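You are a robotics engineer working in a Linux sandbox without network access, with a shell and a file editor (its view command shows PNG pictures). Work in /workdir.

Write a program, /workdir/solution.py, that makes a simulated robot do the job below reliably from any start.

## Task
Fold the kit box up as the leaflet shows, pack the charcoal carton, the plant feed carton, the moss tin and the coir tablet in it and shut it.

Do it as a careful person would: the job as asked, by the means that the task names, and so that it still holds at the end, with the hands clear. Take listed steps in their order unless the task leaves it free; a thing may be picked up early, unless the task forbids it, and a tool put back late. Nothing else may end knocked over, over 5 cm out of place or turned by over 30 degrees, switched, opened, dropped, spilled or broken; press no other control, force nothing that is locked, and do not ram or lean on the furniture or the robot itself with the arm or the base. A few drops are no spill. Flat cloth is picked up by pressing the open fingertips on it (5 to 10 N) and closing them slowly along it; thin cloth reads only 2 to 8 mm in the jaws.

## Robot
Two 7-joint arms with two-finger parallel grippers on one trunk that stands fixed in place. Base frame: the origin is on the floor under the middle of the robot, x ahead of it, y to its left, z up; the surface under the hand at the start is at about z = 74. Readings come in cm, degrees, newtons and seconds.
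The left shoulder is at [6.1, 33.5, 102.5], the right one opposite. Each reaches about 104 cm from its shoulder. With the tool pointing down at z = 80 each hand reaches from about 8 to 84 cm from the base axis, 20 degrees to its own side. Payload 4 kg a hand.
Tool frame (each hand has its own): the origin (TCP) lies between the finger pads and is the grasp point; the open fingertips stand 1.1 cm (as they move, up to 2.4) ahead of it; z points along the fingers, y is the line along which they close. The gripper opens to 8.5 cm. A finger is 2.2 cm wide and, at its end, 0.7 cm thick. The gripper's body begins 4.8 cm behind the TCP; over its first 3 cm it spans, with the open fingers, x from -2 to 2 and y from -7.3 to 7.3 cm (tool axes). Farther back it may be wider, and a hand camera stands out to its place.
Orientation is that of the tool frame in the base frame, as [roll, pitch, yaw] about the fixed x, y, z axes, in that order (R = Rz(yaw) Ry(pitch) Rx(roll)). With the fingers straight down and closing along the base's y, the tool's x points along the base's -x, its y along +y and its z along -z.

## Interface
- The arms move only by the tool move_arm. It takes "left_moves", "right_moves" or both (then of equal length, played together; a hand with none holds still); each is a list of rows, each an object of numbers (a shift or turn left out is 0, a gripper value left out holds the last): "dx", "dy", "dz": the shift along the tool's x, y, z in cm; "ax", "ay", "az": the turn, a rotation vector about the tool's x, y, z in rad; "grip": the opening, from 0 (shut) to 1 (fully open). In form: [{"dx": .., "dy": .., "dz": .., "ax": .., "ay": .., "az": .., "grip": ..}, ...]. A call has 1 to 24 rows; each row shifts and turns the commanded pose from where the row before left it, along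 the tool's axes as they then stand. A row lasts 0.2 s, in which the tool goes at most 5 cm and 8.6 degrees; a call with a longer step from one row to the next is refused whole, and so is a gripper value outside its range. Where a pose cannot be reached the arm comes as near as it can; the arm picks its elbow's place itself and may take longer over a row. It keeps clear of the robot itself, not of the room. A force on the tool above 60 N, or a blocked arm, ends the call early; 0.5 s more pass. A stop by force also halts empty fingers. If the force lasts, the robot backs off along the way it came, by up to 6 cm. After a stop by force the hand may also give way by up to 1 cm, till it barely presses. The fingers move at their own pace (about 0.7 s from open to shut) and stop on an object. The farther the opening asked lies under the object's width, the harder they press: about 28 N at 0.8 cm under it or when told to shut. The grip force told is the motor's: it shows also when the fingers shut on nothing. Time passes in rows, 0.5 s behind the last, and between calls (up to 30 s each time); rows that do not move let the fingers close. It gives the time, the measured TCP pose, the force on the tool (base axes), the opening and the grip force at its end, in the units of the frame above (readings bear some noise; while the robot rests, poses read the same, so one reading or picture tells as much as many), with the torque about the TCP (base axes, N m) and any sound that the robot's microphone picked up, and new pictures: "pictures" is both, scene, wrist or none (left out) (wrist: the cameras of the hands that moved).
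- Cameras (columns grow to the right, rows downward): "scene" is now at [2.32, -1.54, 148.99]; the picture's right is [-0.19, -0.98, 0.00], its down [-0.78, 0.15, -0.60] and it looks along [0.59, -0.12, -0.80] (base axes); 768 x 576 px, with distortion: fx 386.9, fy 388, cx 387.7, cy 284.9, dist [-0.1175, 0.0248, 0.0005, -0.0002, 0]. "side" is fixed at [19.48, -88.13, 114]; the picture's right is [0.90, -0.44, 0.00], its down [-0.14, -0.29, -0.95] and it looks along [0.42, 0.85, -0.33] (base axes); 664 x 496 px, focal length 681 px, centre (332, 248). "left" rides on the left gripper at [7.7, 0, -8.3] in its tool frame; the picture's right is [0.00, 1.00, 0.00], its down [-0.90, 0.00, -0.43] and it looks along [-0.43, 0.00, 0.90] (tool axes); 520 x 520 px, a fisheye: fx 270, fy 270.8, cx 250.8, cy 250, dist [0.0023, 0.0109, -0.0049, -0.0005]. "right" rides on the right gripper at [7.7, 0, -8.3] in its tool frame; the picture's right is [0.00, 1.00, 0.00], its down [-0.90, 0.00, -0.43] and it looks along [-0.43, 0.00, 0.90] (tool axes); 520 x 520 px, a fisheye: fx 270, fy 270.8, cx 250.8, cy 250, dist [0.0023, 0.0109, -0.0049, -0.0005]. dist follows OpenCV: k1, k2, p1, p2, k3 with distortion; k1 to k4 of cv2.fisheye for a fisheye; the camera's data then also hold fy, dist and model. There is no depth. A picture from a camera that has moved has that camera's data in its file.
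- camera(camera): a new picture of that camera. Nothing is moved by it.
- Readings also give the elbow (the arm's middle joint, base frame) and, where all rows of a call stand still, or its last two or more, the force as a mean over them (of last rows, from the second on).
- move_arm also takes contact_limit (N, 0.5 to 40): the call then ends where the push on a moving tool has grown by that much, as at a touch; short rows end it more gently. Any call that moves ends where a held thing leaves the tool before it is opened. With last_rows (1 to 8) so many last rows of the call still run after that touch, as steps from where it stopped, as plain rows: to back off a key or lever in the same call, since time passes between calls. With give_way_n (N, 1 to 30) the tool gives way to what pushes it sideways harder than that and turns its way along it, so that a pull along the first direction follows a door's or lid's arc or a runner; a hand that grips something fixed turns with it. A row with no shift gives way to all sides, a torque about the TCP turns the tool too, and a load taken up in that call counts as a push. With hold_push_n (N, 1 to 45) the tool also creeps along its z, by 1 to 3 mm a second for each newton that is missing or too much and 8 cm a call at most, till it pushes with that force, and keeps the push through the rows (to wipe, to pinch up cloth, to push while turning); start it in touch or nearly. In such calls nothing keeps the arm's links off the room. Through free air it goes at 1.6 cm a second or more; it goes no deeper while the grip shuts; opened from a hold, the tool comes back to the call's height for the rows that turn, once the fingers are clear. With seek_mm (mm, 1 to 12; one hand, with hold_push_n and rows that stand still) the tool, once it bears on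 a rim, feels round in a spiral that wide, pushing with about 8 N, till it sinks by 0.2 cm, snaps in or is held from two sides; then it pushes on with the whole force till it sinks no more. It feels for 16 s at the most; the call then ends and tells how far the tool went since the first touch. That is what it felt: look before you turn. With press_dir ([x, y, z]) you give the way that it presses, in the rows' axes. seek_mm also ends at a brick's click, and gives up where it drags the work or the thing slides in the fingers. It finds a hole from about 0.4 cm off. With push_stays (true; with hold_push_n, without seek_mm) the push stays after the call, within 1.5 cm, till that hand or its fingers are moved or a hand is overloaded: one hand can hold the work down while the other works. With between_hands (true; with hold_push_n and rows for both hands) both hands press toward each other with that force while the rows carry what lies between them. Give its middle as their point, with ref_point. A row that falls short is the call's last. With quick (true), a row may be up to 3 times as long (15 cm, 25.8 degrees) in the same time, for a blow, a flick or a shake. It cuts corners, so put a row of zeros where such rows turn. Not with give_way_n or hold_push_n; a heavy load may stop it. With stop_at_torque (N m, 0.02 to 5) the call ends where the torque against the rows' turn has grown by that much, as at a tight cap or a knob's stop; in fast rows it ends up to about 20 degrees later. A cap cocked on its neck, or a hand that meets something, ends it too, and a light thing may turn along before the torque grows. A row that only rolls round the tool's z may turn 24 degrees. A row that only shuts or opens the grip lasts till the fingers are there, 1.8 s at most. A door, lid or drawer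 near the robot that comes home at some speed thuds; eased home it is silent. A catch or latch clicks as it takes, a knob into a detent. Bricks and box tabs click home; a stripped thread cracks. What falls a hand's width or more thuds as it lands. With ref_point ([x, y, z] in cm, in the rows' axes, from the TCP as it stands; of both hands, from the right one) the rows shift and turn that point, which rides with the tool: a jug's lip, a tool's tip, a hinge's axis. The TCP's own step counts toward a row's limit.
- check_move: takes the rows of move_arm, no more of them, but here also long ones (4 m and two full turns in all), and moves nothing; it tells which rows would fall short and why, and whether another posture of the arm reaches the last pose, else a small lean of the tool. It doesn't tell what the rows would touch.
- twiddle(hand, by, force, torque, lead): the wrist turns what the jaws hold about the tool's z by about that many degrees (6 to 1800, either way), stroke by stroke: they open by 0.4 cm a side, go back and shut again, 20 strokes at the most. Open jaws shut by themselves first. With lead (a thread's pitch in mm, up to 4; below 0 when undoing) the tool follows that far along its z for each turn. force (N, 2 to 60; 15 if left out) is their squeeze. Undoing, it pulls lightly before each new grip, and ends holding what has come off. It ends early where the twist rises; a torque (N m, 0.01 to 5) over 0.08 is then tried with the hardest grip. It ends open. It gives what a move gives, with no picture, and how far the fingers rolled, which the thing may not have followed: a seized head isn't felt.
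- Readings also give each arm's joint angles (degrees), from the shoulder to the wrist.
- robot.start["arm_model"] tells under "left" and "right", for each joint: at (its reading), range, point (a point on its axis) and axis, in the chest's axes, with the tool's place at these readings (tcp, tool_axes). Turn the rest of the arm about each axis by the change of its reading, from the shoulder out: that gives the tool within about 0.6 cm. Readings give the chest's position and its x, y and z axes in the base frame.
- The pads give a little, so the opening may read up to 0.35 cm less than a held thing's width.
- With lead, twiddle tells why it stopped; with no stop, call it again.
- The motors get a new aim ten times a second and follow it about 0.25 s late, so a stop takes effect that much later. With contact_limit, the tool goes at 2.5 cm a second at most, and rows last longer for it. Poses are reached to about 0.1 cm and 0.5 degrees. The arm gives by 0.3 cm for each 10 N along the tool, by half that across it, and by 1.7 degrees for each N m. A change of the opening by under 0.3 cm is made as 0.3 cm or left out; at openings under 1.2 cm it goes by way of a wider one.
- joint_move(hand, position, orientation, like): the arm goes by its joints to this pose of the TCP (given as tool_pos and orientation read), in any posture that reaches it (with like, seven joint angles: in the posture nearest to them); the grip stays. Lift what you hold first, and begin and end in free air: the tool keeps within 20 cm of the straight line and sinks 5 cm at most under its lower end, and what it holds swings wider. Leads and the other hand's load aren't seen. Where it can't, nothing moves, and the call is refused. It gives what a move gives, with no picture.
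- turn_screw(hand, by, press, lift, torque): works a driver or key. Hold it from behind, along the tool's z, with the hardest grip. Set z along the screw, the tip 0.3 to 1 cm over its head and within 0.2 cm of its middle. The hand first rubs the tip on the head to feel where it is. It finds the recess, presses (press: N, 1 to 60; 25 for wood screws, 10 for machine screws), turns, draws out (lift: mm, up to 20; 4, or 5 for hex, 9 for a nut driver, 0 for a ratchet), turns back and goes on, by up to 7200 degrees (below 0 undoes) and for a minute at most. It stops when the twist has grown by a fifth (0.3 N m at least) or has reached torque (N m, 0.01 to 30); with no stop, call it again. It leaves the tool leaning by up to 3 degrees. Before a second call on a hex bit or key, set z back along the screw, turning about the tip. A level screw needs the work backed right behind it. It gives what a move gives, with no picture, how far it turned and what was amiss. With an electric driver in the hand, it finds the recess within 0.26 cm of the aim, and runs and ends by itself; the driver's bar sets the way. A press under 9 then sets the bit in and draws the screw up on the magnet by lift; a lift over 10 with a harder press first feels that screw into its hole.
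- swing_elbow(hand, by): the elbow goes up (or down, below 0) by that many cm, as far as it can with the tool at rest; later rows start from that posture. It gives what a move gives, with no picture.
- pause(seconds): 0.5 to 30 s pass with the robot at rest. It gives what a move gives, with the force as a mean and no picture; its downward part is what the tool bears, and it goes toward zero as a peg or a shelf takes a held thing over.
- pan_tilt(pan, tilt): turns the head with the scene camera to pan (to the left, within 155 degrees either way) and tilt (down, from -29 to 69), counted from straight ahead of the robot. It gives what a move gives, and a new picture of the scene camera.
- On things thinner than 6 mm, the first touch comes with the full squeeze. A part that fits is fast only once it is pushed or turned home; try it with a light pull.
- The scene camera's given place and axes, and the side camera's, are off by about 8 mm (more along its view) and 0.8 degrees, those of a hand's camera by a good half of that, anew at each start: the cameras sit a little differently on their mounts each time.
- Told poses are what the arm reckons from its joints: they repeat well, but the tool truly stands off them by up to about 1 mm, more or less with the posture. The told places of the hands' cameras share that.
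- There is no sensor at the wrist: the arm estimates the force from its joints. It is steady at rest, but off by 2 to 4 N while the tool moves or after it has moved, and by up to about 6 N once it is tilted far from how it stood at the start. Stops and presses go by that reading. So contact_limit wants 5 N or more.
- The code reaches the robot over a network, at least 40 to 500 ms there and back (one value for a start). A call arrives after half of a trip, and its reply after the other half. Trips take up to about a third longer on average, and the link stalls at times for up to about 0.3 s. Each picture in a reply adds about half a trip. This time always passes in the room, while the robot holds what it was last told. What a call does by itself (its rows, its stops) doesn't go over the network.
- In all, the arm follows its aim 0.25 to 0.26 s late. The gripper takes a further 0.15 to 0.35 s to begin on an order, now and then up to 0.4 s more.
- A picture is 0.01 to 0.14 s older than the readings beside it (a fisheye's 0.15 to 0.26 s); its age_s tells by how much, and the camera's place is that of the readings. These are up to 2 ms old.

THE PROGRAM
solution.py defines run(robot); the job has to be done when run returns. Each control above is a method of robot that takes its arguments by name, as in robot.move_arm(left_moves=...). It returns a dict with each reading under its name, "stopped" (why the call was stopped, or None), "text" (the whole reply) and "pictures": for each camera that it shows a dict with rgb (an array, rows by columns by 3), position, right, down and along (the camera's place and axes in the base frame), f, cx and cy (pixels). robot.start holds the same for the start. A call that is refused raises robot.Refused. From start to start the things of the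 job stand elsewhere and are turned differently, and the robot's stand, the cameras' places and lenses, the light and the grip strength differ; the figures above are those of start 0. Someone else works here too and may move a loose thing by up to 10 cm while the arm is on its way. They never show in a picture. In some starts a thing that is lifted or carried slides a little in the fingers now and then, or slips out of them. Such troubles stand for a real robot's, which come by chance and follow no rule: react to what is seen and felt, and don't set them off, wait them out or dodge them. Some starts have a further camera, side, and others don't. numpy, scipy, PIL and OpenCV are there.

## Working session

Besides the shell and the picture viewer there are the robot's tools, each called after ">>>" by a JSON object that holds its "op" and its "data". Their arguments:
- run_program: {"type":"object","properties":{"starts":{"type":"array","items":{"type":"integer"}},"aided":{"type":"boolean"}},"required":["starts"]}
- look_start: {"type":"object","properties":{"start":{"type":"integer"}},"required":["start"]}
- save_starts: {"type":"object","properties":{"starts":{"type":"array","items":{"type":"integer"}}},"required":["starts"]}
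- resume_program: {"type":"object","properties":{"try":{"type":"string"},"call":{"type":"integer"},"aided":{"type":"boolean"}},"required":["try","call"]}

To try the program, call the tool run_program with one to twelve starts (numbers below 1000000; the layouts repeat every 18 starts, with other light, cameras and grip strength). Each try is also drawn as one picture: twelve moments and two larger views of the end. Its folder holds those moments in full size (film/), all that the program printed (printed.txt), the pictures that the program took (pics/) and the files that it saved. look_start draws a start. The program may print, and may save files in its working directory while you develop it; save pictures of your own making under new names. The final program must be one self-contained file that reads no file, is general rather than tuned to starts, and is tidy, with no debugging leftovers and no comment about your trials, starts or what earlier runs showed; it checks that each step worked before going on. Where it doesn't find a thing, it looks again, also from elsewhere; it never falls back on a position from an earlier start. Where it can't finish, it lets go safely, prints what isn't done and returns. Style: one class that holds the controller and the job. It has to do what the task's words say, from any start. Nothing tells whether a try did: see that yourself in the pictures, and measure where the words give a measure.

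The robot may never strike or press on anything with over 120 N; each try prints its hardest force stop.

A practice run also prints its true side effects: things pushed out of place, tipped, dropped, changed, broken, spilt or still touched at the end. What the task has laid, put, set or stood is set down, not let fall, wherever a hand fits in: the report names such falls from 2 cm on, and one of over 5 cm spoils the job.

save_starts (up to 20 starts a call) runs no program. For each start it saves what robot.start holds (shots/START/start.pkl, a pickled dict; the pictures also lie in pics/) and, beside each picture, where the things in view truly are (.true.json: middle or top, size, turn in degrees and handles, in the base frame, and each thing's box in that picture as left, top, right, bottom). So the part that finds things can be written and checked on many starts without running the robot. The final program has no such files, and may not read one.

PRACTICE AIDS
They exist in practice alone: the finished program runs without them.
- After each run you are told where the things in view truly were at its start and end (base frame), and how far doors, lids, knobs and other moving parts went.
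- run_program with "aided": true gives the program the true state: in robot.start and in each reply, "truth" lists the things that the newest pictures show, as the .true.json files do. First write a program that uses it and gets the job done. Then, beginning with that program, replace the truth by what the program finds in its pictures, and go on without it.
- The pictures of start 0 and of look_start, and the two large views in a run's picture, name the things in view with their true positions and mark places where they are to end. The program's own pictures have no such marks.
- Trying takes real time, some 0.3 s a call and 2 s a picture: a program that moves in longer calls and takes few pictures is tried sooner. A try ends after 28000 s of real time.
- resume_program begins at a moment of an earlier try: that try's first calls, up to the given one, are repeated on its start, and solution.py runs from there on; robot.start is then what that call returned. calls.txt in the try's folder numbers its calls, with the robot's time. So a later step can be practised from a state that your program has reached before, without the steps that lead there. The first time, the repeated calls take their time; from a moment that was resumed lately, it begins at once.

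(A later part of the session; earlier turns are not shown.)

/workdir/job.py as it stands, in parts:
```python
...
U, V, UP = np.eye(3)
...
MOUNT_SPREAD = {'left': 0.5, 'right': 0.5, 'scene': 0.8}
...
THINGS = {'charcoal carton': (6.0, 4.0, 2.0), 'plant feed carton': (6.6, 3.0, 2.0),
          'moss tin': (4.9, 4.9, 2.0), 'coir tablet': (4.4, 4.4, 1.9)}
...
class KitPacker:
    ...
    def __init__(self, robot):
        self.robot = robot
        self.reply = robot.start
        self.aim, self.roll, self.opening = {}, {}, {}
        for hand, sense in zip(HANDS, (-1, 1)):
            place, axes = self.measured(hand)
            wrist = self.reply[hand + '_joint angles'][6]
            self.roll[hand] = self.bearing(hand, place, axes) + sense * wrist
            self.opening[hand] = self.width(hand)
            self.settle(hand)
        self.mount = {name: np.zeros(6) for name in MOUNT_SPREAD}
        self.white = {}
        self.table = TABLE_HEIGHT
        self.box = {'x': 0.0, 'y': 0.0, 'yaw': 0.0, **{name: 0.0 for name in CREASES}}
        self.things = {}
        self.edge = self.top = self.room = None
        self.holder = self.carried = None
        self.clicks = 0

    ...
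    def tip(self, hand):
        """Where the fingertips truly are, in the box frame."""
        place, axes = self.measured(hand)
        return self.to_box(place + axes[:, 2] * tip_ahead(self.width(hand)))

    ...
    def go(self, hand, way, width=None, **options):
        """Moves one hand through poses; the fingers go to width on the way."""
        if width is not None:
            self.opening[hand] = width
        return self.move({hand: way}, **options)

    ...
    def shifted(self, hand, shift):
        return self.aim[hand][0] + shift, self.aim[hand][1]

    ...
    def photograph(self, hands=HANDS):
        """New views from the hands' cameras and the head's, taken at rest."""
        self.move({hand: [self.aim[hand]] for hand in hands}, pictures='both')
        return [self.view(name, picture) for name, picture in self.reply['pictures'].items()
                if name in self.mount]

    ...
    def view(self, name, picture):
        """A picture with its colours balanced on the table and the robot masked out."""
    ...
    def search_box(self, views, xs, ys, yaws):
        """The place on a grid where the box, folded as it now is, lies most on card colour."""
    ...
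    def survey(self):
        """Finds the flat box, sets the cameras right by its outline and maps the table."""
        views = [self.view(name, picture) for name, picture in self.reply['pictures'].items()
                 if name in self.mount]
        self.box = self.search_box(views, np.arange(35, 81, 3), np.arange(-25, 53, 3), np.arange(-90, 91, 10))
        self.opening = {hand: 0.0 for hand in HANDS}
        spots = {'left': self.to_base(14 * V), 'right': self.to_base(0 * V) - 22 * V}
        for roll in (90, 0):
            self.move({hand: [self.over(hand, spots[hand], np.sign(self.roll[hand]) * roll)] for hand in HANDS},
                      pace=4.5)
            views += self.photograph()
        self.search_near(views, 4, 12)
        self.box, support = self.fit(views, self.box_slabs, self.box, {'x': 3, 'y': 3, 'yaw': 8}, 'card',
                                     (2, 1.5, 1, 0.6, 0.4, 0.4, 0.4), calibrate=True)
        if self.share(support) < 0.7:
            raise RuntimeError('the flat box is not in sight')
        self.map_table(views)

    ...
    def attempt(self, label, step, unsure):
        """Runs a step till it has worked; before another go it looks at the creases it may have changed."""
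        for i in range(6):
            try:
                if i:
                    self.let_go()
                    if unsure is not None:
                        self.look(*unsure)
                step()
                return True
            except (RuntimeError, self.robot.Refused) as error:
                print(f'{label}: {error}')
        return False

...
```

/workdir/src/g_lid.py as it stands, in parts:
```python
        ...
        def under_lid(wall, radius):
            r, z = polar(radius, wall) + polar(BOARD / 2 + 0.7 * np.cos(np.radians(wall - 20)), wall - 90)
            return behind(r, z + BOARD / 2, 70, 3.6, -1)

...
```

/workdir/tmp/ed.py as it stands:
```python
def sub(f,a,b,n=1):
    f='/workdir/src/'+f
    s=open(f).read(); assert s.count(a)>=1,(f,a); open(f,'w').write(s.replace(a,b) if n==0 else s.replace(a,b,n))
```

```bash
cd /workdir; ./lg4 039_start58 shut 12 34
```

```text
#8 871s shut L[0.03,8.3,5.56] w4.2 e0.20 j6=52 Fl[-2,3,0] Fr[2,-2,15] true (57.30,9.00,3.0) tilt1 BW=91 LID=24
#9 872s shut L[0.09,7.59,6.17] w6.1 e0.25 j6=44 Fl[-1,1,-2] Fr[2,-4,16] true (57.30,9.00,3.0) tilt3 BW=90 LID=28
#10 873s shut L[0.11,6.77,6.39] w7.5 e0.29 j6=39 Fl[-1,-1,-1] Fr[2,-5,16] true (57.30,8.90,3.0) tilt3 BW=90 LID=30
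#11 874s shut L[0.02,5.91,6.28] w8.3 e0.21 j6=37 Fl[-3,-1,0] Fr[2,-4,16] true (57.30,8.90,3.0) tilt1 BW=90 FLAP=70 LID=52
#12 876s shut L[-0.03,5.46,5.54] w8.2 e0.25 j6=37 Fl[-1,-1,0] Fr[2,-3,15] true (57.30,8.90,3.0) BW=90 FLAP=70 LID=67
#13 877s shut Fl[-1,-2,1] R[-0.4,-8.17,6.11] w0.0 e1.20 j6=33 Fr[1,-2,-5] true (57.30,8.70,3.0) BW=90 FLAP=69 LID=66
#14 880s shut Fl[0,-3,-1] R[-0.04,-13.98,4.0] w0.0 e0.03 j6=40 Fr[1,-3,-2] true (57.40,7.70,3.0) BW=90 FLAP=62 LID=68
#15 882s shut Fl[0,-3,-1] R[-0.03,-9.26,4.02] w0.0 e0.07 j6=35 Fr[2,-6,-5] true (57.30,8.60,3.0) BW=90 FLAP=62 LID=71
#16 887s shut Fl[0,-1,0] R[0.07,-6.57,8.42] w0.0 e0.35 j6=34 Fr[2,-7,-4] true (57.40,8.90,3.0) BW=86 FLAP=115 LID=76
#17 889s shut L[0.06,5.33,5.1] w8.0 e0.22 j6=39 Fl[0,2,1] R[0.05,-7.26,6.28] w0.0 e0.21 j6=34 Fr[3,-7,-4] true (57.30,8.90,3.0) BW=87 FLAP=106 LID=83
#18 890s shut L[0.13,5.27,4.96] w7.8 e0.24 j6=40 Fl[0,2,5] R[0.08,-7.64,6.13] w0.0 e0.34 j6=34 Fr[2,-8,-6] true (57.40,8.90,3.0) BW=87 FLAP=91 LID=86
#19 892s shut Fl[1,-2,2] R[-0.04,-9.65,9.82] w0.0 e5.31 j6=38 Fr[0,-1,-3] STOP stopped in row 3 (left hand): the held thing left the tool; the commanded pose is now the measured one[[3.1,45.8,-12.1,91.1,-12.7,40.0,-5.4],
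#20 893s shut Fl[1,-2,0] R[0.01,-4.96,9.36] w0.0 e0.04 j6=44 Fr[2,-3,-2] true (57.40,8.60,3.0) BW=88 FLAP=90 LID=89
#21 896s shut Fl[1,-2,0] R[-0.05,-5.11,5.46] w0.0 e0.11 j6=40 Fr[1,-2,0] true (57.40,8.60,3.0) BW=88 FLAP=87 LID=93
#22 902s shut Fl[1,-2,0] Fr[0,-2,-1] true (57.40,8.60,3.0) BW=88 FLAP=87 LID=93
#23 904s shut L[0.04,12.9,15.7] w7.7 e0.18 j6=54 Fl[-1,-3,0] Fr[0,-2,-1] true (57.40,8.60,3.0) FLAP=87 LID=93
#24 906s shut Fl[-1,-2,0] R[-0.01,-5.05,7.4] w0.0 e0.07 j6=42 Fr[1,-2,-2] true (57.40,8.60,3.0) FLAP=87 LID=93
#25 910s shut Fl[-1,-3,0] Fr[1,-2,-2] true (57.40,8.60,3.0) FLAP=87 LID=93
#26 911s withdraw L[0.01,12.89,17.58] w7.7 e0.19 j6=57 Fl[0,-2,-1] R[-0.04,-5.02,16.9] w0.0 e0.04 j6=53 Fr[1,-2,-1] true (57.40,8.60,3.0) BW=88 FLAP=87 LID=93
#27 913s withdraw L[-5.94,15.87,19.41] w0.0 e0.22 j6=63 Fl[-1,-4,0] R[-6.0,-13.95,19.71] w0.0 e0.14 j6=73 Fr[-1,0,2] true (57.40,8.60,3.0) BW=88 FLAP=87 LID=93
#28 914s look L[-5.94,15.84,19.37] w0.0 e0.06 j6=63 Fl[-1,-4,0] R[-6.03,-14.02,19.65] w0.0 e0.09 j6=73 Fr[-1,0,1] true (57.40,8.60,3.0) BW=88 FLAP=87 LID=93
 SEEN 0.91 (57.28,8.54,3.3) BW=89 FLAP=88 LID=88 err [(-0.1), (-0.1), (0.3)] {'LID': -5} 0.1s
```

```bash
cd /workdir && python3 - <<'E'
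exec(open('tmp/ed.py').read())
sub('d_look.py', """        views = [self.view(name, picture) for name, picture in self.reply['pictures'].items()
                 if name in self.mount]
        self.box = self.search_box(views, np.arange(35""", """        self.mount = {name: np.zeros(6) for name in MOUNT_SPREAD}
        views = self.photograph()
        self.box = self.search_box(views, np.arange(35""")
sub('a_head.py', """        self.mount = {name: np.zeros(6) for name in MOUNT_SPREAD}
        self.white = {}
""", """        self.mount, self.white = {}, {}
""") if 'self.white = {}' in open('src/a_head.py').read() else sub('b_motion.py', """        self.mount = {name: np.zeros(6) for name in MOUNT_SPREAD}
        self.white = {}
""", """        self.mount, self.white = {}, {}
""")
sub('i_job.py', "except (RuntimeError, self.robot.Refused) as error:", "except (RuntimeError, ValueError, self.robot.Refused) as error:")
E
./build; wc job.py; awk 'length>118{print FILENAME": "FNR": "length}' job.py; python3 -m pyflakes job.py 2>&1 | head; for n in $(grep -oE 'def [a-z_]+' job.py | cut -d' ' -f2 | sort -u) $(grep -oE '^[A-Z_]+ =' job.py | cut -d' ' -f1); do c=$(grep -cw $n job.py); [ $c -lt 2 ] && echo unused $n; done; cat tmp/t12.py | head -40; cat tmp/voff.py | head -60
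```

```text
 1540  9650 81522 job.py
job.py: 1291: 120
job.py: 1482: 119
job.py: 1525: 120
python3.13: No module named pyflakes
unused __init__
exec(open('tmp/voff.py').read())
for d in sorted(glob.glob(sys.argv[1] if len(sys.argv)>1 else 'runs/03[01]_start*')):
    rs=[loadlook(f) for f in sorted(glob.glob(d+'/look_*'))[:3]]
    j=KitPacker(FR(rs[0])); vs=views_of(j,rs[0]); t=truth_of(rs[0])
    j.box=j.search_box(vs,np.arange(35,81,3),np.arange(-25,53,3),np.arange(-90,91,10))
    for r in rs[1:]: vs+=views_of(j,r); t={**truth_of(r),**t}
    j.search_near(vs,4,12)
    j.box,sup=j.fit(vs,j.box_slabs,j.box,{'x':3,'y':3,'yaw':8},'card',(2,1.5,1,.6,.4,.4,.4),calibrate=True)
    j.map_table(vs); s=f"{d[-7:]} {j.share(sup):.2f} edge {j.edge}"
    for n in THINGS:
        f=j.things[n]
        s+=' | None' if f is None else f" | {f['x']-t[n][0]:+.1f} {f['y']-t[n][1]:+.1f} {0 if THINGS[n][0]==THINGS[n][1] else (f['yaw']-t[n][3]+90)%180-90:+.0f} s{f['sure']:.2f}"
    print(s)
import sys,json,pickle,time,glob,os,re,numpy as np,cv2
from PIL import Image
os.chdir('/workdir'); os.system('cat src/[a-z]_*.py > job.py')
exec(open('job.py').read())
_d=open('src/dev.py').read().replace("open('log.txt', 'w')","sys.stdout"); exec(_d)
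class FR:
    def __init__(s,r): s.start=r
def loadlook(f):
    r=pickle.load(open(f,'rb'))
    for p in r['pictures'].values():
        if p['rgb'].ndim<3: p['rgb']=cv2.imdecode(p['rgb'],1)
    return r
def shot(i):
    r=pickle.load(open(f'shots/{i}/start.pkl','rb')); T={}
    for n in ('scene','left','right','side'):
        for t in json.load(open(f'shots/{i}/pics/000_{n}.true.json'))['things']: T[t['name']]=t
    r['truth']=list(T.values()); return r
def views_of(j,r):
    j.reply=r; return [j.view(n,p) for n,p in r['pictures'].items() if n in j.mount]
def overlay(j,v,slabs,layer='card',reach=0.4,scale=1):
    im=np.clip(v['colour'],0,255).astype(np.uint8).copy(); im[v['clear']<0.5]//=3; im[v['clear']<0.5,2]+=50
    im=cv2.resize(im,None,fx=scale,fy=scale,interpolation=cv2.INTER_CUBIC)
    idx,face,n,e,ok=j.match_edges(v,slabs,layer,reach); P,_,h=j.stacked(slabs); px=j.project(v,P[idx]+face*h[idx])
    for p,q,o in zip(px,e,ok):
        cv2.circle(im,tuple(int(a) for a in np.round((p+.5)*scale-.5)),1,(255,0,0) if o else (0,0,255),-1)
        if o: im[int(np.clip(round((q[1]+.5)*scale-.5),0,im.shape[0]-1)),int(np.clip(round((q[0]+.5)*scale-.5),0,im.shape[1]-1))]=(0,255,0)
    return im
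def sheet(ims,k=3,name='tmp/v.png',size=None):
    if size: ims=[cv2.resize(a,(int(a.shape[1]*size/a.shape[0]),size),interpolation=cv2.INTER_AREA) for a in ims]
    h=max(a.shape[0] for a in ims); w=max(a.shape[1] for a in ims); o=np.zeros((h*((len(ims)+k-1)//k),w*min(k,len(ims)),3),np.uint8)
    for i,a in enumerate(ims): o[h*(i//k):h*(i//k)+a.shape[0],w*(i%k):w*(i%k)+a.shape[1]]=a
    Image.fromarray(o).save(name)
POSE={'x':3,'y':3,'yaw':8}
```

```bash
cd /workdir && wc -l src/*; sed -i 's/j=KitPacker(FR(rs\[0\]));/j=KitPacker(FR(rs[0])); j.mount={n:np.zeros(6) for n in MOUNT_SPREAD};/' tmp/t12.py; cat x0.py; sed -n '1291p;1482p;1525p' job.py
```

```text
  119 src/a_head.py
  210 src/b_motion.py
  377 src/c_vision.py
  116 src/d_look.py
   84 src/dev.py
  113 src/e_place.py
  198 src/f_fold.py
  176 src/g_lid.py
  163 src/h_things.py
   68 src/i_job.py
 1624 total

        self.go('left', [under_lid(*point) for point in ((wall - 6, 22), (wall - 5, 19), (40, 18), (48, 16), (55, 13.5),
                self.go('right', [self.shifted('right', (0.5 - self.tip('right')[2]) * UP)], pace=0.5, contact_limit=7)
        steps += [(f'{verb} the {name}', partial(self.pack, name), []) for verb in ('pack', 'check') for name in THINGS]
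```

```bash
cd /workdir && python3 - <<'E'
exec(open('tmp/ed.py').read())
sub('g_lid.py', """        self.go('left', [under_lid(*point) for point in ((wall - 6, 22), (wall - 5, 19), (40, 18), (48, 16), (55, 13.5),
                                                         (62, 11), (70, 8.5), (78, 7.5), (86, 7.3), (93, 7.3))])
""", """        self.go('left', list(map(under_lid, (wall - 6, wall - 5, 40, 48, 55, 62, 70, 78, 86, 93),
                                 (22, 19, 18, 16, 13.5, 11, 8.5, 7.5, 7.3, 7.3))))
""")
sub('i_job.py', """                self.go('right', [self.shifted('right', (0.5 - self.tip('right')[2]) * UP)], pace=0.5, contact_limit=7)
""", """                down = self.shifted('right', (0.5 - self.tip('right')[2]) * UP)
                self.go('right', [down], pace=0.5, contact_limit=7)
""")
sub('i_job.py', """        steps += [(f'{verb} the {name}', partial(self.pack, name), []) for verb in ('pack', 'check') for name in THINGS]
""", """        steps += [(f'{verb} the {name}', partial(self.pack, name), [])
                  for verb in ('pack', 'check') for name in THINGS]
""")
E
./build x0.py
```

```text
(no output)
```

>>> {"op": "run_program", "data": {"starts": [92,96,98,99,101,106,94,100,105,93,90,102], "aided": true}}

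```text
start 92: the program ran to its end; ended at 903 s after 447 calls; force stops 0; side effects: none; picture: runs/040_start92/film.png
truly, at the start (base frame, cm): kit box middle [55.2, 28.4, 74.1], turned -7.0 degrees; charcoal carton middle [43.1, -11.0, 75.0], turned -93.0 degrees; kit box inside top [55.3, 28.6, 74.3], turned -7.0 degrees; plant feed carton middle [76.6, -5.6, 75.0], turned 37.0 degrees; moss tin middle [47.8, -1.7, 75.0], turned -15.0 degrees; coir tablet middle [57.8, 2.1, 74.9], turned 116.0 degrees; kit box left side middle [44.6, 29.8, 74.1], turned to -0.0 degrees (shut 90.0, open 0.0); kit box left front ear middle [43.2, 18.6, 74.1], turned to -0.0 degrees (shut 90.0, open 0.0); kit box front wall middle [53.8, 17.3, 74.1], turned to -0.0 degrees (shut 90.0, open 0.0); kit box inner wall middle [53.1, 11.6, 74.1], turned to -0.0 degrees (shut 90.0, open 0.0); kit box left back ear middle [46.0, 40.8, 74.1], turned to 0.0 degrees (shut 90.0, open 0.0); kit box wall top middle [53.5, 14.4, 74.1], turned to -0.0 degrees (shut 90.0, open 0.0); kit box back wall middle [56.7, 39.6, 74.1], turned to -0.0 degrees (shut 90.0, open 0.0); kit box right side middle [65.9, 27.1, 74.1], turned to -0.0 degrees (shut 90.0, open 0.0); kit box right front ear middle [64.5, 15.9, 74.1], turned to -0.0 degrees (shut 90.0, open 0.0); kit box right back ear middle [67.3, 38.2, 74.1], turned to 0.0 degrees (shut 90.0, open 0.0)
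truly, at the end (base frame, cm): kit box middle [48.4, 14.7, 74.1], turned 0.0 degrees; charcoal carton middle [44.9, 11.5, 75.3], turned -90.0 degrees; kit box inside top [48.4, 14.8, 74.3], turned 0.0 degrees; plant feed carton middle [52.1, 17.8, 75.3], turned 89.0 degrees; moss tin middle [45.4, 18.6, 75.3], turned 17.0 degrees; coir tablet middle [51.5, 10.8, 75.2], turned 147.0 degrees; kit box wall top middle [48.4, 6.3, 79.2], turned to 91.8 degrees (shut 90.0, open 0.0); kit box left front ear middle [43.1, 6.4, 76.7], turned to 89.6 degrees (shut 90.0, open 0.0); kit box front wall middle [48.4, 6.0, 76.7], turned to 89.4 degrees (shut 90.0, open 0.0); kit box left back ear middle [43.2, 23.0, 76.7], turned to 89.5 degrees (shut 90.0, open 0.0); kit box lid flap middle [48.4, 7.1, 76.9], turned to 86.6 degrees (shut 90.0, open 0.0); kit box inner wall middle [48.4, 6.7, 76.7], turned to 87.4 degrees (shut 90.0, open 0.0); kit box back wall middle [48.5, 23.4, 76.7], turned to 87.6 degrees (shut 90.0, open 0.0); kit box lid middle [48.4, 15.4, 79.1], turned to 93.1 degrees (shut 90.0, open 0.0); kit box right front ear middle [53.6, 6.3, 76.7], turned to 89.6 degrees (shut 90.0, open 0.0); kit box left lid wing middle [40.7, 15.1, 77.2], turned to 90.0 degrees (shut 90.0, open 0.0)
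truly, parts that move: kit box left side turns from 90 (shut) to 0 (open) degrees: -0 at the start, -0 to 158.1 on the way, 89.8 at the end; kit box left front ear turns from 90 (shut) to 0 (open) degrees: -0 at the start, -69.4 to 146.9 on the way, 89.6 at the end; kit box front wall turns from 90 (shut) to 0 (open) degrees: -0 at the start, -0 to 90.6 on the way, 89.4 at the end; kit box inner wall turns from 90 (shut) to 0 (open) degrees: -0 at the start, -0 to 109 on the way, 87.4 at the end; kit box left back ear turns from 90 (shut) to 0 (open) degrees: 0 at the start, -69.4 to 146.9 on the way, 89.5 at the end; kit box wall top turns from 90 (shut) to 0 (open) degrees: -0 at the start, -0 to 97.7 on the way, 91.8 at the end; kit box back wall turns from 90 (shut) to 0 (open) degrees: -0 at the start, -2.1 to 90.6 on the way, 87.6 at the end; kit box right side turns from 90 (shut) to 0 (open) degrees: -0 at the start, -0 to 158.6 on the way, 89.4 at the end
fold the near front ear: the fingers did not close on the moss tin alone
The box is folded, packed and shut.

start 96: the program ran to its end; ended at 847 s after 395 calls; force stops 0; side effects: none; picture: runs/040_start96/film.png
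truly, at the start (base frame, cm): kit box middle [48.1, 13.2, 74.1], turned 13.0 degrees; charcoal carton middle [66.8, -3.6, 75.0], turned 119.0 degrees; kit box inside top [48.0, 13.4, 74.3], turned 13.0 degrees; plant feed carton middle [63.9, -16.7, 75.0], turned -60.0 degrees; moss tin middle [42.4, -16.8, 75.0], turned -54.0 degrees; coir tablet middle [80.4, -14.5, 74.9], turned -86.0 degrees; kit box back wall middle [45.5, 24.2, 74.1], turned to -0.0 degrees (shut 90.0, open 0.0); kit box right back ear middle [55.9, 26.6, 74.1], turned to 0.0 degrees (shut 90.0, open 0.0); kit box right side middle [58.5, 15.7, 74.1], turned to -0.0 degrees (shut 90.0, open 0.0); kit box inner wall middle [52.0, -3.3, 74.1], turned to -0.0 degrees (shut 90.0, open 0.0); kit box left back ear middle [35.1, 21.6, 74.1], turned to 0.0 degrees (shut 90.0, open 0.0); kit box left side middle [37.7, 10.8, 74.1], turned to -0.0 degrees (shut 90.0, open 0.0); kit box wall top middle [51.3, -0.5, 74.1], turned to -0.0 degrees (shut 90.0, open 0.0); kit box lid middle [43.0, 34.6, 74.1], turned to -0.0 degrees (shut 90.0, open 0.0); kit box right lid wing middle [52.3, 37.1, 74.1], turned to 0.0 degrees (shut 90.0, open 0.0); kit box front wall middle [50.7, 2.3, 74.1], turned to -0.0 degrees (shut 90.0, open 0.0)
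truly, at the end (base frame, cm): kit box middle [51.3, 12.7, 74.1], turned 0.0 degrees; charcoal carton middle [48.1, 9.6, 75.3], turned 90.0 degrees; kit box inside top [51.3, 12.9, 74.3], turned 0.0 degrees; plant feed carton middle [55.3, 15.9, 75.3], turned -90.0 degrees; moss tin middle [48.5, 16.6, 75.3], turned -25.0 degrees; coir tablet middle [54.7, 8.9, 75.2], turned -27.0 degrees; kit box wall top middle [51.3, 4.4, 79.2], turned to 91.9 degrees (shut 90.0, open 0.0); kit box left front ear middle [46.1, 4.4, 76.7], turned to 89.6 degrees (shut 90.0, open 0.0); kit box left back ear middle [46.0, 21.0, 76.7], turned to 89.4 degrees (shut 90.0, open 0.0); kit box front wall middle [51.3, 4.0, 76.7], turned to 89.4 degrees (shut 90.0, open 0.0); kit box lid flap middle [51.3, 5.2, 77.0], turned to 86.7 degrees (shut 90.0, open 0.0); kit box inner wall middle [51.3, 4.7, 76.7], turned to 87.3 degrees (shut 90.0, open 0.0); kit box back wall middle [51.3, 21.5, 76.7], turned to 87.6 degrees (shut 90.0, open 0.0); kit box lid middle [51.3, 13.4, 79.2], turned to 93.1 degrees (shut 90.0, open 0.0); kit box right front ear middle [56.6, 4.4, 76.7], turned to 89.6 degrees (shut 90.0, open 0.0); kit box left lid wing middle [43.6, 13.1, 77.2], turned to 90.4 degrees (shut 90.0, open 0.0)
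truly, parts that move: kit box back wall turns from 90 (shut) to 0 (open) degrees: -0 at the start, -2.1 to 90.5 on the way, 87.6 at the end; kit box right back ear turns from 90 (shut) to 0 (open) degrees: 0 at the start, -74.7 to 145.8 on the way, 89.5 at the end; kit box right side turns from 90 (shut) to 0 (open) degrees: -0 at the start, -0.1 to 159.8 on the way, 89.7 at the end; kit box inner wall turns from 90 (shut) to 0 (open) degrees: -0 at the start, -0 to 109.9 on the way, 87.3 at the end; kit box left back ear turns from 90 (shut) to 0 (open) degrees: 0 at the start, -67.6 to 143.9 on the way, 89.4 at the end; kit box left side turns from 90 (shut) to 0 (open) degrees: -0 at the start, -0 to 157.6 on the way, 89.5 at the end; kit box wall top turns from 90 (shut) to 0 (open) degrees: -0 at the start, -0 to 98.1 on the way, 91.9 at the end; kit box lid turns from 90 (shut) to 0 (open) degrees: -0 at the start, -2.2 to 93.1 on the way, 93.1 at the end
The box is folded, packed and shut.

start 98: the program ran to its end; ended at 833 s after 387 calls; force stops 0; side effects: none; picture: runs/040_start98/film.png
truly, at the start (base frame, cm): kit box middle [57.3, 3.0, 74.1], turned -24.0 degrees; charcoal carton middle [66.0, -18.9, 75.0], turned -90.0 degrees; kit box inside top [57.4, 3.2, 74.3], turned -24.0 degrees; plant feed carton middle [74.2, -13.3, 75.0], turned -171.0 degrees; moss tin middle [73.0, -24.6, 75.0], turned -87.0 degrees; coir tablet middle [78.1, 0.6, 74.9], turned 73.0 degrees; kit box inner wall middle [50.4, -12.5, 74.1], turned to -0.0 degrees (shut 90.0, open 0.0); kit box left side middle [47.5, 7.4, 74.1], turned to -0.0 degrees (shut 90.0, open 0.0); kit box wall top middle [51.5, -9.9, 74.1], turned to -0.0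 degrees (shut 90.0, open 0.0); kit box left back ear middle [52.1, 17.6, 74.1], turned to 0.0 degrees (shut 90.0, open 0.0); kit box left front ear middle [42.9, -2.9, 74.1], turned to -0.0 degrees (shut 90.0, open 0.0); kit box front wall middle [52.7, -7.2, 74.1], turned to -0.0 degrees (shut 90.0, open 0.0); kit box right front ear middle [62.5, -11.6, 74.1], turned to -0.0 degrees (shut 90.0, open 0.0); kit box back wall middle [61.9, 13.3, 74.1], turned to -0.0 degrees (shut 90.0, open 0.0); kit box left lid wing middle [57.5, 27.3, 74.1], turned to 0.0 degrees (shut 90.0, open 0.0); kit box right side middle [67.1, -1.4, 74.1], turned to -0.0 degrees (shut 90.0, open 0.0)
truly, at the end (base frame, cm): kit box middle [56.9, 5.9, 74.1], turned 0.0 degrees; charcoal carton middle [53.4, 2.8, 75.3], turned -90.0 degrees; kit box inside top [56.9, 6.1, 74.3], turned 0.0 degrees; plant feed carton middle [60.7, 9.0, 75.3], turned -90.0 degrees; moss tin middle [54.0, 9.8, 75.3], turned -57.0 degrees; coir tablet middle [60.0, 2.3, 75.2], turned 100.0 degrees; kit box wall top middle [56.9, -2.4, 79.3], turned to 90.5 degrees (shut 90.0, open 0.0); kit box left front ear middle [51.7, -2.4, 76.7], turned to 89.6 degrees (shut 90.0, open 0.0); kit box front wall middle [56.9, -2.8, 76.7], turned to 89.4 degrees (shut 90.0, open 0.0); kit box lid flap middle [56.9, -1.6, 77.0], turned to 86.8 degrees (shut 90.0, open 0.0); kit box inner wall middle [56.9, -2.0, 76.7], turned to 88.7 degrees (shut 90.0, open 0.0); kit box left back ear middle [51.7, 14.3, 76.7], turned to 89.5 degrees (shut 90.0, open 0.0); kit box back wall middle [57.0, 14.7, 76.7], turned to 87.6 degrees (shut 90.0, open 0.0); kit box lid middle [56.9, 6.6, 79.2], turned to 92.9 degrees (shut 90.0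, open 0.0); kit box right front ear middle [62.1, -2.4, 76.7], turned to 89.6 degrees (shut 90.0, open 0.0); kit box left lid wing middle [49.3, 6.4, 77.2], turned to 92.5 degrees (shut 90.0, open 0.0)
truly, parts that move: kit box inner wall turns from 90 (shut) to 0 (open) degrees: -0 at the start, -0 to 109.6 on the way, 88.7 at the end; kit box left side turns from 90 (shut) to 0 (open) degrees: -0 at the start, -0 to 157.7 on the way, 89.8 at the end; kit box wall top turns from 90 (shut) to 0 (open) degrees: -0 at the start, -0 to 97.2 on the way, 90.5 at the end; kit box left back ear turns from 90 (shut) to 0 (open) degrees: 0 at the start, -68.3 to 145.9 on the way, 89.5 at the end; kit box left front ear turns from 90 (shut) to 0 (open) degrees: -0 at the start, -68.3 to 144.2 on the way, 89.6 at the end; kit box front wall turns from 90 (shut) to 0 (open) degrees: -0 at the start, -0 to 90.5 on the way, 89.4 at the end; kit box right front ear turns from 90 (shut) to 0 (open) degrees: -0 at the start, -72.1 to 144.3 on the way, 89.6 at the end; kit box back wall turns from 90 (shut) to 0 (open) degrees: -0 at the start, -0 to 90.6 on the way, 87.6 at the end
The box is folded, packed and shut.

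start 99: the program ran to its end; ended at 917 s after 383 calls; force stops 0; side effects: none; picture: runs/040_start99/film.png
truly, at the start (base frame, cm): kit box middle [48.0, 14.9, 74.1], turned 0.0 degrees; charcoal carton middle [57.2, -16.9, 75.0], turned 52.0 degrees; kit box inside top [48.0, 15.1, 74.3], turned 0.0 degrees; plant feed carton middle [67.8, -2.1, 75.0], turned 29.0 degrees; moss tin middle [39.7, -15.3, 75.0], turned -25.0 degrees; coir tablet middle [53.9, -8.8, 74.9], turned -6.0 degrees; kit box right back ear middle [58.7, 26.1, 74.1], turned to 0.0 degrees (shut 90.0, open 0.0); kit box back wall middle [48.0, 26.1, 74.1], turned to -0.0 degrees (shut 90.0, open 0.0); kit box right lid wing middle [57.6, 37.2, 74.1], turned to 0.0 degrees (shut 90.0, open 0.0); kit box lid middle [47.9, 36.8, 74.1], turned to 0.0 degrees (shut 90.0, open 0.0); kit box right side middle [58.7, 15.0, 74.1], turned to -0.0 degrees (shut 90.0, open 0.0); kit box left back ear middle [37.3, 26.0, 74.1], turned to 0.0 degrees (shut 90.0, open 0.0); kit box left lid wing middle [38.2, 37.1, 74.1], turned to 0.0 degrees (shut 90.0, open 0.0); kit box lid flap middle [47.9, 47.1, 74.1], turned to 0.0 degrees (shut 90.0, open 0.0); box leaflet middle [85.0, 22.3, 87.3], turned -85.0 degrees; kit box left side middle [37.3, 14.9, 74.1], turned to -0.0 degrees (shut 90.0, open 0.0)
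truly, at the end (base frame, cm): kit box middle [48.2, 15.7, 74.1], turned -1.0 degrees; charcoal carton middle [44.7, 12.6, 75.3], turned 89.0 degrees; kit box inside top [48.2, 15.9, 74.3], turned -1.0 degrees; plant feed carton middle [52.2, 18.6, 75.3], turned 89.0 degrees; moss tin middle [45.3, 19.5, 75.3], turned 4.0 degrees; coir tablet middle [51.4, 11.8, 75.2], turned 24.0 degrees; kit box wall top middle [48.0, 7.3, 79.3], turned to 90.2 degrees (shut 90.0, open 0.0); kit box left front ear middle [42.8, 7.4, 76.7], turned to 89.6 degrees (shut 90.0, open 0.0); kit box left back ear middle [43.0, 24.1, 76.7], turned to 89.5 degrees (shut 90.0, open 0.0); kit box front wall middle [48.0, 7.0, 76.7], turned to 89.4 degrees (shut 90.0, open 0.0); kit box lid flap middle [48.0, 8.2, 77.1], turned to 86.9 degrees (shut 90.0, open 0.0); kit box inner wall middle [48.0, 7.7, 76.7], turned to 89.0 degrees (shut 90.0, open 0.0); kit box back wall middle [48.3, 24.5, 76.7], turned to 87.5 degrees (shut 90.0, open 0.0); kit box right front ear middle [53.3, 7.3, 76.7], turned to 89.6 degrees (shut 90.0, open 0.0); kit box lid middle [48.2, 16.4, 79.2], turned to 92.8 degrees (shut 90.0, open 0.0); kit box left lid wing middle [40.5, 16.2, 77.2], turned to 91.3 degrees (shut 90.0, open 0.0)
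truly, parts that move: kit box right back ear turns from 90 (shut) to 0 (open) degrees: 0 at the start, -71.8 to 146.8 on the way, 89.4 at the end; kit box back wall turns from 90 (shut) to 0 (open) degrees: -0 at the start, -2 to 90.5 on the way, 87.5 at the end; kit box right lid wing turns from 90 (shut) to 0 (open) degrees: 0 at the start, 0 to 158.3 on the way, 93.1 at the end; kit box lid turns from 90 (shut) to 0 (open) degrees: 0 at the start, -2.1 to 92.8 on the way, 92.8 at the end; kit box right side turns from 90 (shut) to 0 (open) degrees: -0 at the start, -0 to 158.9 on the way, 89.4 at the end; kit box left back ear turns from 90 (shut) to 0 (open) degrees: 0 at the start, -69.2 to 146.9 on the way, 89.5 at the end; kit box left lid wing turns from 90 (shut) to 0 (open) degrees: 0 at the start, -0.4 to 155.1 on the way, 91.3 at the end; kit box lid flap turns from 90 (shut) to 0 (open) degrees: 0 at the start, 0 to 120 on the way, 86.9 at the end
The box is folded, packed and shut.

start 101: the program ran to its end; ended at 953 s after 384 calls; force stops 0; side effects: none; picture: runs/040_start101/film.png
truly, at the start (base frame, cm): kit box middle [50.9, 7.3, 74.1], turned -28.0 degrees; charcoal carton middle [47.5, -20.1, 75.0], turned -13.0 degrees; kit box inside top [51.0, 7.4, 74.3], turned -28.0 degrees; plant feed carton middle [62.5, -26.7, 75.0], turned -90.0 degrees; moss tin middle [49.8, -27.8, 75.0], turned 14.0 degrees; coir tablet middle [66.6, -15.8, 74.9], turned 121.0 degrees; kit box right side middle [60.4, 2.2, 74.1], turned to -0.0 degrees (shut 90.0, open 0.0); kit box back wall middle [56.2, 17.2, 74.1], turned to -0.0 degrees (shut 90.0, open 0.0); kit box front wall middle [45.6, -2.6, 74.1], turned to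 -0.0 degrees (shut 90.0, open 0.0); kit box right back ear middle [65.6, 12.1, 74.1], turned to 0.0 degrees (shut 90.0, open 0.0); kit box left side middle [41.5, 12.3, 74.1], turned to -0.0 degrees (shut 90.0, open 0.0); kit box right front ear middle [55.1, -7.7, 74.1], turned to -0.0 degrees (shut 90.0, open 0.0); kit box wall top middle [44.3, -5.2, 74.1], turned to -0.0 degrees (shut 90.0, open 0.0); kit box left back ear middle [46.7, 22.2, 74.1], turned to 0.0 degrees (shut 90.0, open 0.0); kit box inner wall middle [42.9, -7.7, 74.1], turned to -0.0 degrees (shut 90.0, open 0.0); kit box left front ear middle [36.2, 2.4, 74.1], turned to -0.0 degrees (shut 90.0, open 0.0)
truly, at the end (base frame, cm): kit box middle [52.1, 6.8, 74.1], turned 0.0 degrees; charcoal carton middle [48.7, 4.0, 75.3], turned 90.0 degrees; kit box inside top [52.1, 7.0, 74.3], turned 0.0 degrees; plant feed carton middle [56.0, 10.1, 75.3], turned -90.0 degrees; moss tin middle [49.3, 10.7, 75.3], turned 45.0 degrees; coir tablet middle [55.3, 3.1, 75.2], turned 153.0 degrees; kit box wall top middle [52.1, -1.5, 79.2], turned to 92.1 degrees (shut 90.0, open 0.0); kit box left front ear middle [46.9, -1.5, 76.7], turned to 89.6 degrees (shut 90.0, open 0.0); kit box left back ear middle [46.9, 15.2, 76.7], turned to 89.5 degrees (shut 90.0, open 0.0); kit box front wall middle [52.1, -1.8, 76.7], turned to 89.4 degrees (shut 90.0, open 0.0); kit box lid flap middle [52.1, -0.7, 76.9], turned to 86.6 degrees (shut 90.0, open 0.0); kit box inner wall middle [52.1, -1.1, 76.7], turned to 87.1 degrees (shut 90.0, open 0.0); kit box back wall middle [52.2, 15.6, 76.7], turned to 87.6 degrees (shut 90.0, open 0.0); kit box right front ear middle [57.4, -1.5, 76.7], turned to 89.6 degrees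 (shut 90.0, open 0.0); kit box lid middle [52.1, 7.5, 79.1], turned to 93.1 degrees (shut 90.0, open 0.0); kit box left lid wing middle [44.5, 7.3, 77.2], turned to 92.6 degrees (shut 90.0, open 0.0)
truly, parts that move: kit box right side turns from 90 (shut) to 0 (open) degrees: -0 at the start, -0 to 158.7 on the way, 89.5 at the end; kit box back wall turns from 90 (shut) to 0 (open) degrees: -0 at the start, -0.2 to 90.5 on the way, 87.6 at the end; kit box front wall turns from 90 (shut) to 0 (open) degrees: -0 at the start, -0 to 90.5 on the way, 89.4 at the end; kit box right back ear turns from 90 (shut) to 0 (open) degrees: 0 at the start, -71.3 to 143.3 on the way, 89.4 at the end; kit box left side turns from 90 (shut) to 0 (open) degrees: -0 at the start, -0 to 158.2 on the way, 89.8 at the end; kit box right front ear turns from 90 (shut) to 0 (open) degrees: -0 at the start, -71.3 to 145.1 on the way, 89.6 at the end; kit box wall top turns from 90 (shut) to 0 (open) degrees: -0 at the start, -0 to 97.3 on the way, 92.1 at the end; kit box left back ear turns from 90 (shut) to 0 (open) degrees: 0 at the start, -69.8 to 145.2 on the way, 89.5 at the end
The box is folded, packed and shut.

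start 106: the program ran to its end; ended at 1016 s after 416 calls; force stops 0; side effects: none; picture: runs/040_start106/film.png
truly, at the start (base frame, cm): kit box middle [55.4, 25.1, 74.1], turned 39.0 degrees; charcoal carton middle [64.8, -8.3, 75.0], turned 76.0 degrees; kit box inside top [55.3, 25.2, 74.3], turned 39.0 degrees; plant feed carton middle [62.1, -1.1, 75.0], turned 170.0 degrees; moss tin middle [49.9, -12.1, 75.0], turned -48.0 degrees; coir tablet middle [44.2, 7.4, 74.9], turned -162.0 degrees; kit box left side middle [47.0, 18.4, 74.1], turned to 0.0 degrees (shut 90.0, open 0.0); kit box left back ear middle [40.0, 27.2, 74.1], turned to 0.0 degrees (shut 90.0, open 0.0); kit box back wall middle [48.4, 33.9, 74.1], turned to -0.0 degrees (shut 90.0, open 0.0); kit box left front ear middle [54.0, 9.6, 74.1], turned to -0.0 degrees (shut 90.0, open 0.0); kit box front wall middle [62.4, 16.3, 74.1], turned to -0.0 degrees (shut 90.0, open 0.0); kit box wall top middle [64.2, 14.1, 74.1], turned to -0.0 degrees (shut 90.0, open 0.0); kit box right side middle [63.7, 31.8, 74.1], turned to -0.0 degrees (shut 90.0, open 0.0); kit box inner wall middle [66.0, 11.9, 74.1], turned to -0.0 degrees (shut 90.0, open 0.0); kit box right back ear middle [56.7, 40.5, 74.1], turned to 0.0 degrees (shut 90.0, open 0.0); kit box left lid wing middle [33.9, 36.4, 74.1], turned to 0.0 degrees (shut 90.0, open 0.0)
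truly, at the end (base frame, cm): kit box middle [48.3, 15.3, 74.1], turned 0.0 degrees; charcoal carton middle [44.8, 12.1, 75.3], turned 90.0 degrees; kit box inside top [48.3, 15.4, 74.3], turned 0.0 degrees; plant feed carton middle [52.1, 18.7, 75.3], turned -89.0 degrees; moss tin middle [45.3, 19.2, 75.3], turned -17.0 degrees; coir tablet middle [51.4, 11.5, 75.2], turned -133.0 degrees; kit box wall top middle [48.3, 6.9, 79.2], turned to 91.1 degrees (shut 90.0, open 0.0); kit box left front ear middle [43.1, 6.9, 76.7], turned to 89.6 degrees (shut 90.0, open 0.0); kit box left back ear middle [43.0, 23.6, 76.7], turned to 89.5 degrees (shut 90.0, open 0.0); kit box front wall middle [48.3, 6.6, 76.7], turned to 89.4 degrees (shut 90.0, open 0.0); kit box inner wall middle [48.3, 7.3, 76.7], turned to 88.1 degrees (shut 90.0, open 0.0); kit box lid flap middle [48.3, 7.7, 76.9], turned to 86.3 degrees (shut 90.0, open 0.0); kit box back wall middle [48.3, 24.0, 76.7], turned to 87.6 degrees (shut 90.0, open 0.0); kit box right front ear middle [53.5, 6.9, 76.7], turned to 89.6 degrees (shut 90.0, open 0.0); kit box lid middle [48.3, 16.0, 79.1], turned to 93.4 degrees (shut 90.0, open 0.0); kit box right back ear middle [53.6, 23.6, 76.7], turned to 89.4 degrees (shut 90.0, open 0.0)
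truly, parts that move: kit box left side turns from 90 (shut) to 0 (open) degrees: 0 at the start, 0 to 156.8 on the way, 89.9 at the end; kit box left back ear turns from 90 (shut) to 0 (open) degrees: 0 at the start, -65 to 145.3 on the way, 89.5 at the end; kit box back wall turns from 90 (shut) to 0 (open) degrees: -0 at the start, -0.1 to 90.6 on the way, 87.6 at the end; kit box left front ear turns from 90 (shut) to 0 (open) degrees: -0 at the start, -65 to 146.4 on the way, 89.6 at the end; kit box front wall turns from 90 (shut) to 0 (open) degrees: -0 at the start, -0 to 90.5 on the way, 89.4 at the end; kit box wall top turns from 90 (shut) to 0 (open) degrees: -0 at the start, -0 to 98 on the way, 91.1 at the end; kit box right side turns from 90 (shut) to 0 (open) degrees: -0 at the start, -0 to 159.8 on the way, 89.5 at the end; kit box inner wall turns from 90 (shut) to 0 (open) degrees: -0 at the start, -0 to 109.1 on the way, 88.1 at the end
The box is folded, packed and shut.

start 94: the program ran to its end; ended at 966 s after 415 calls; force stops 0; side effects: none; picture: runs/040_start94/film.png
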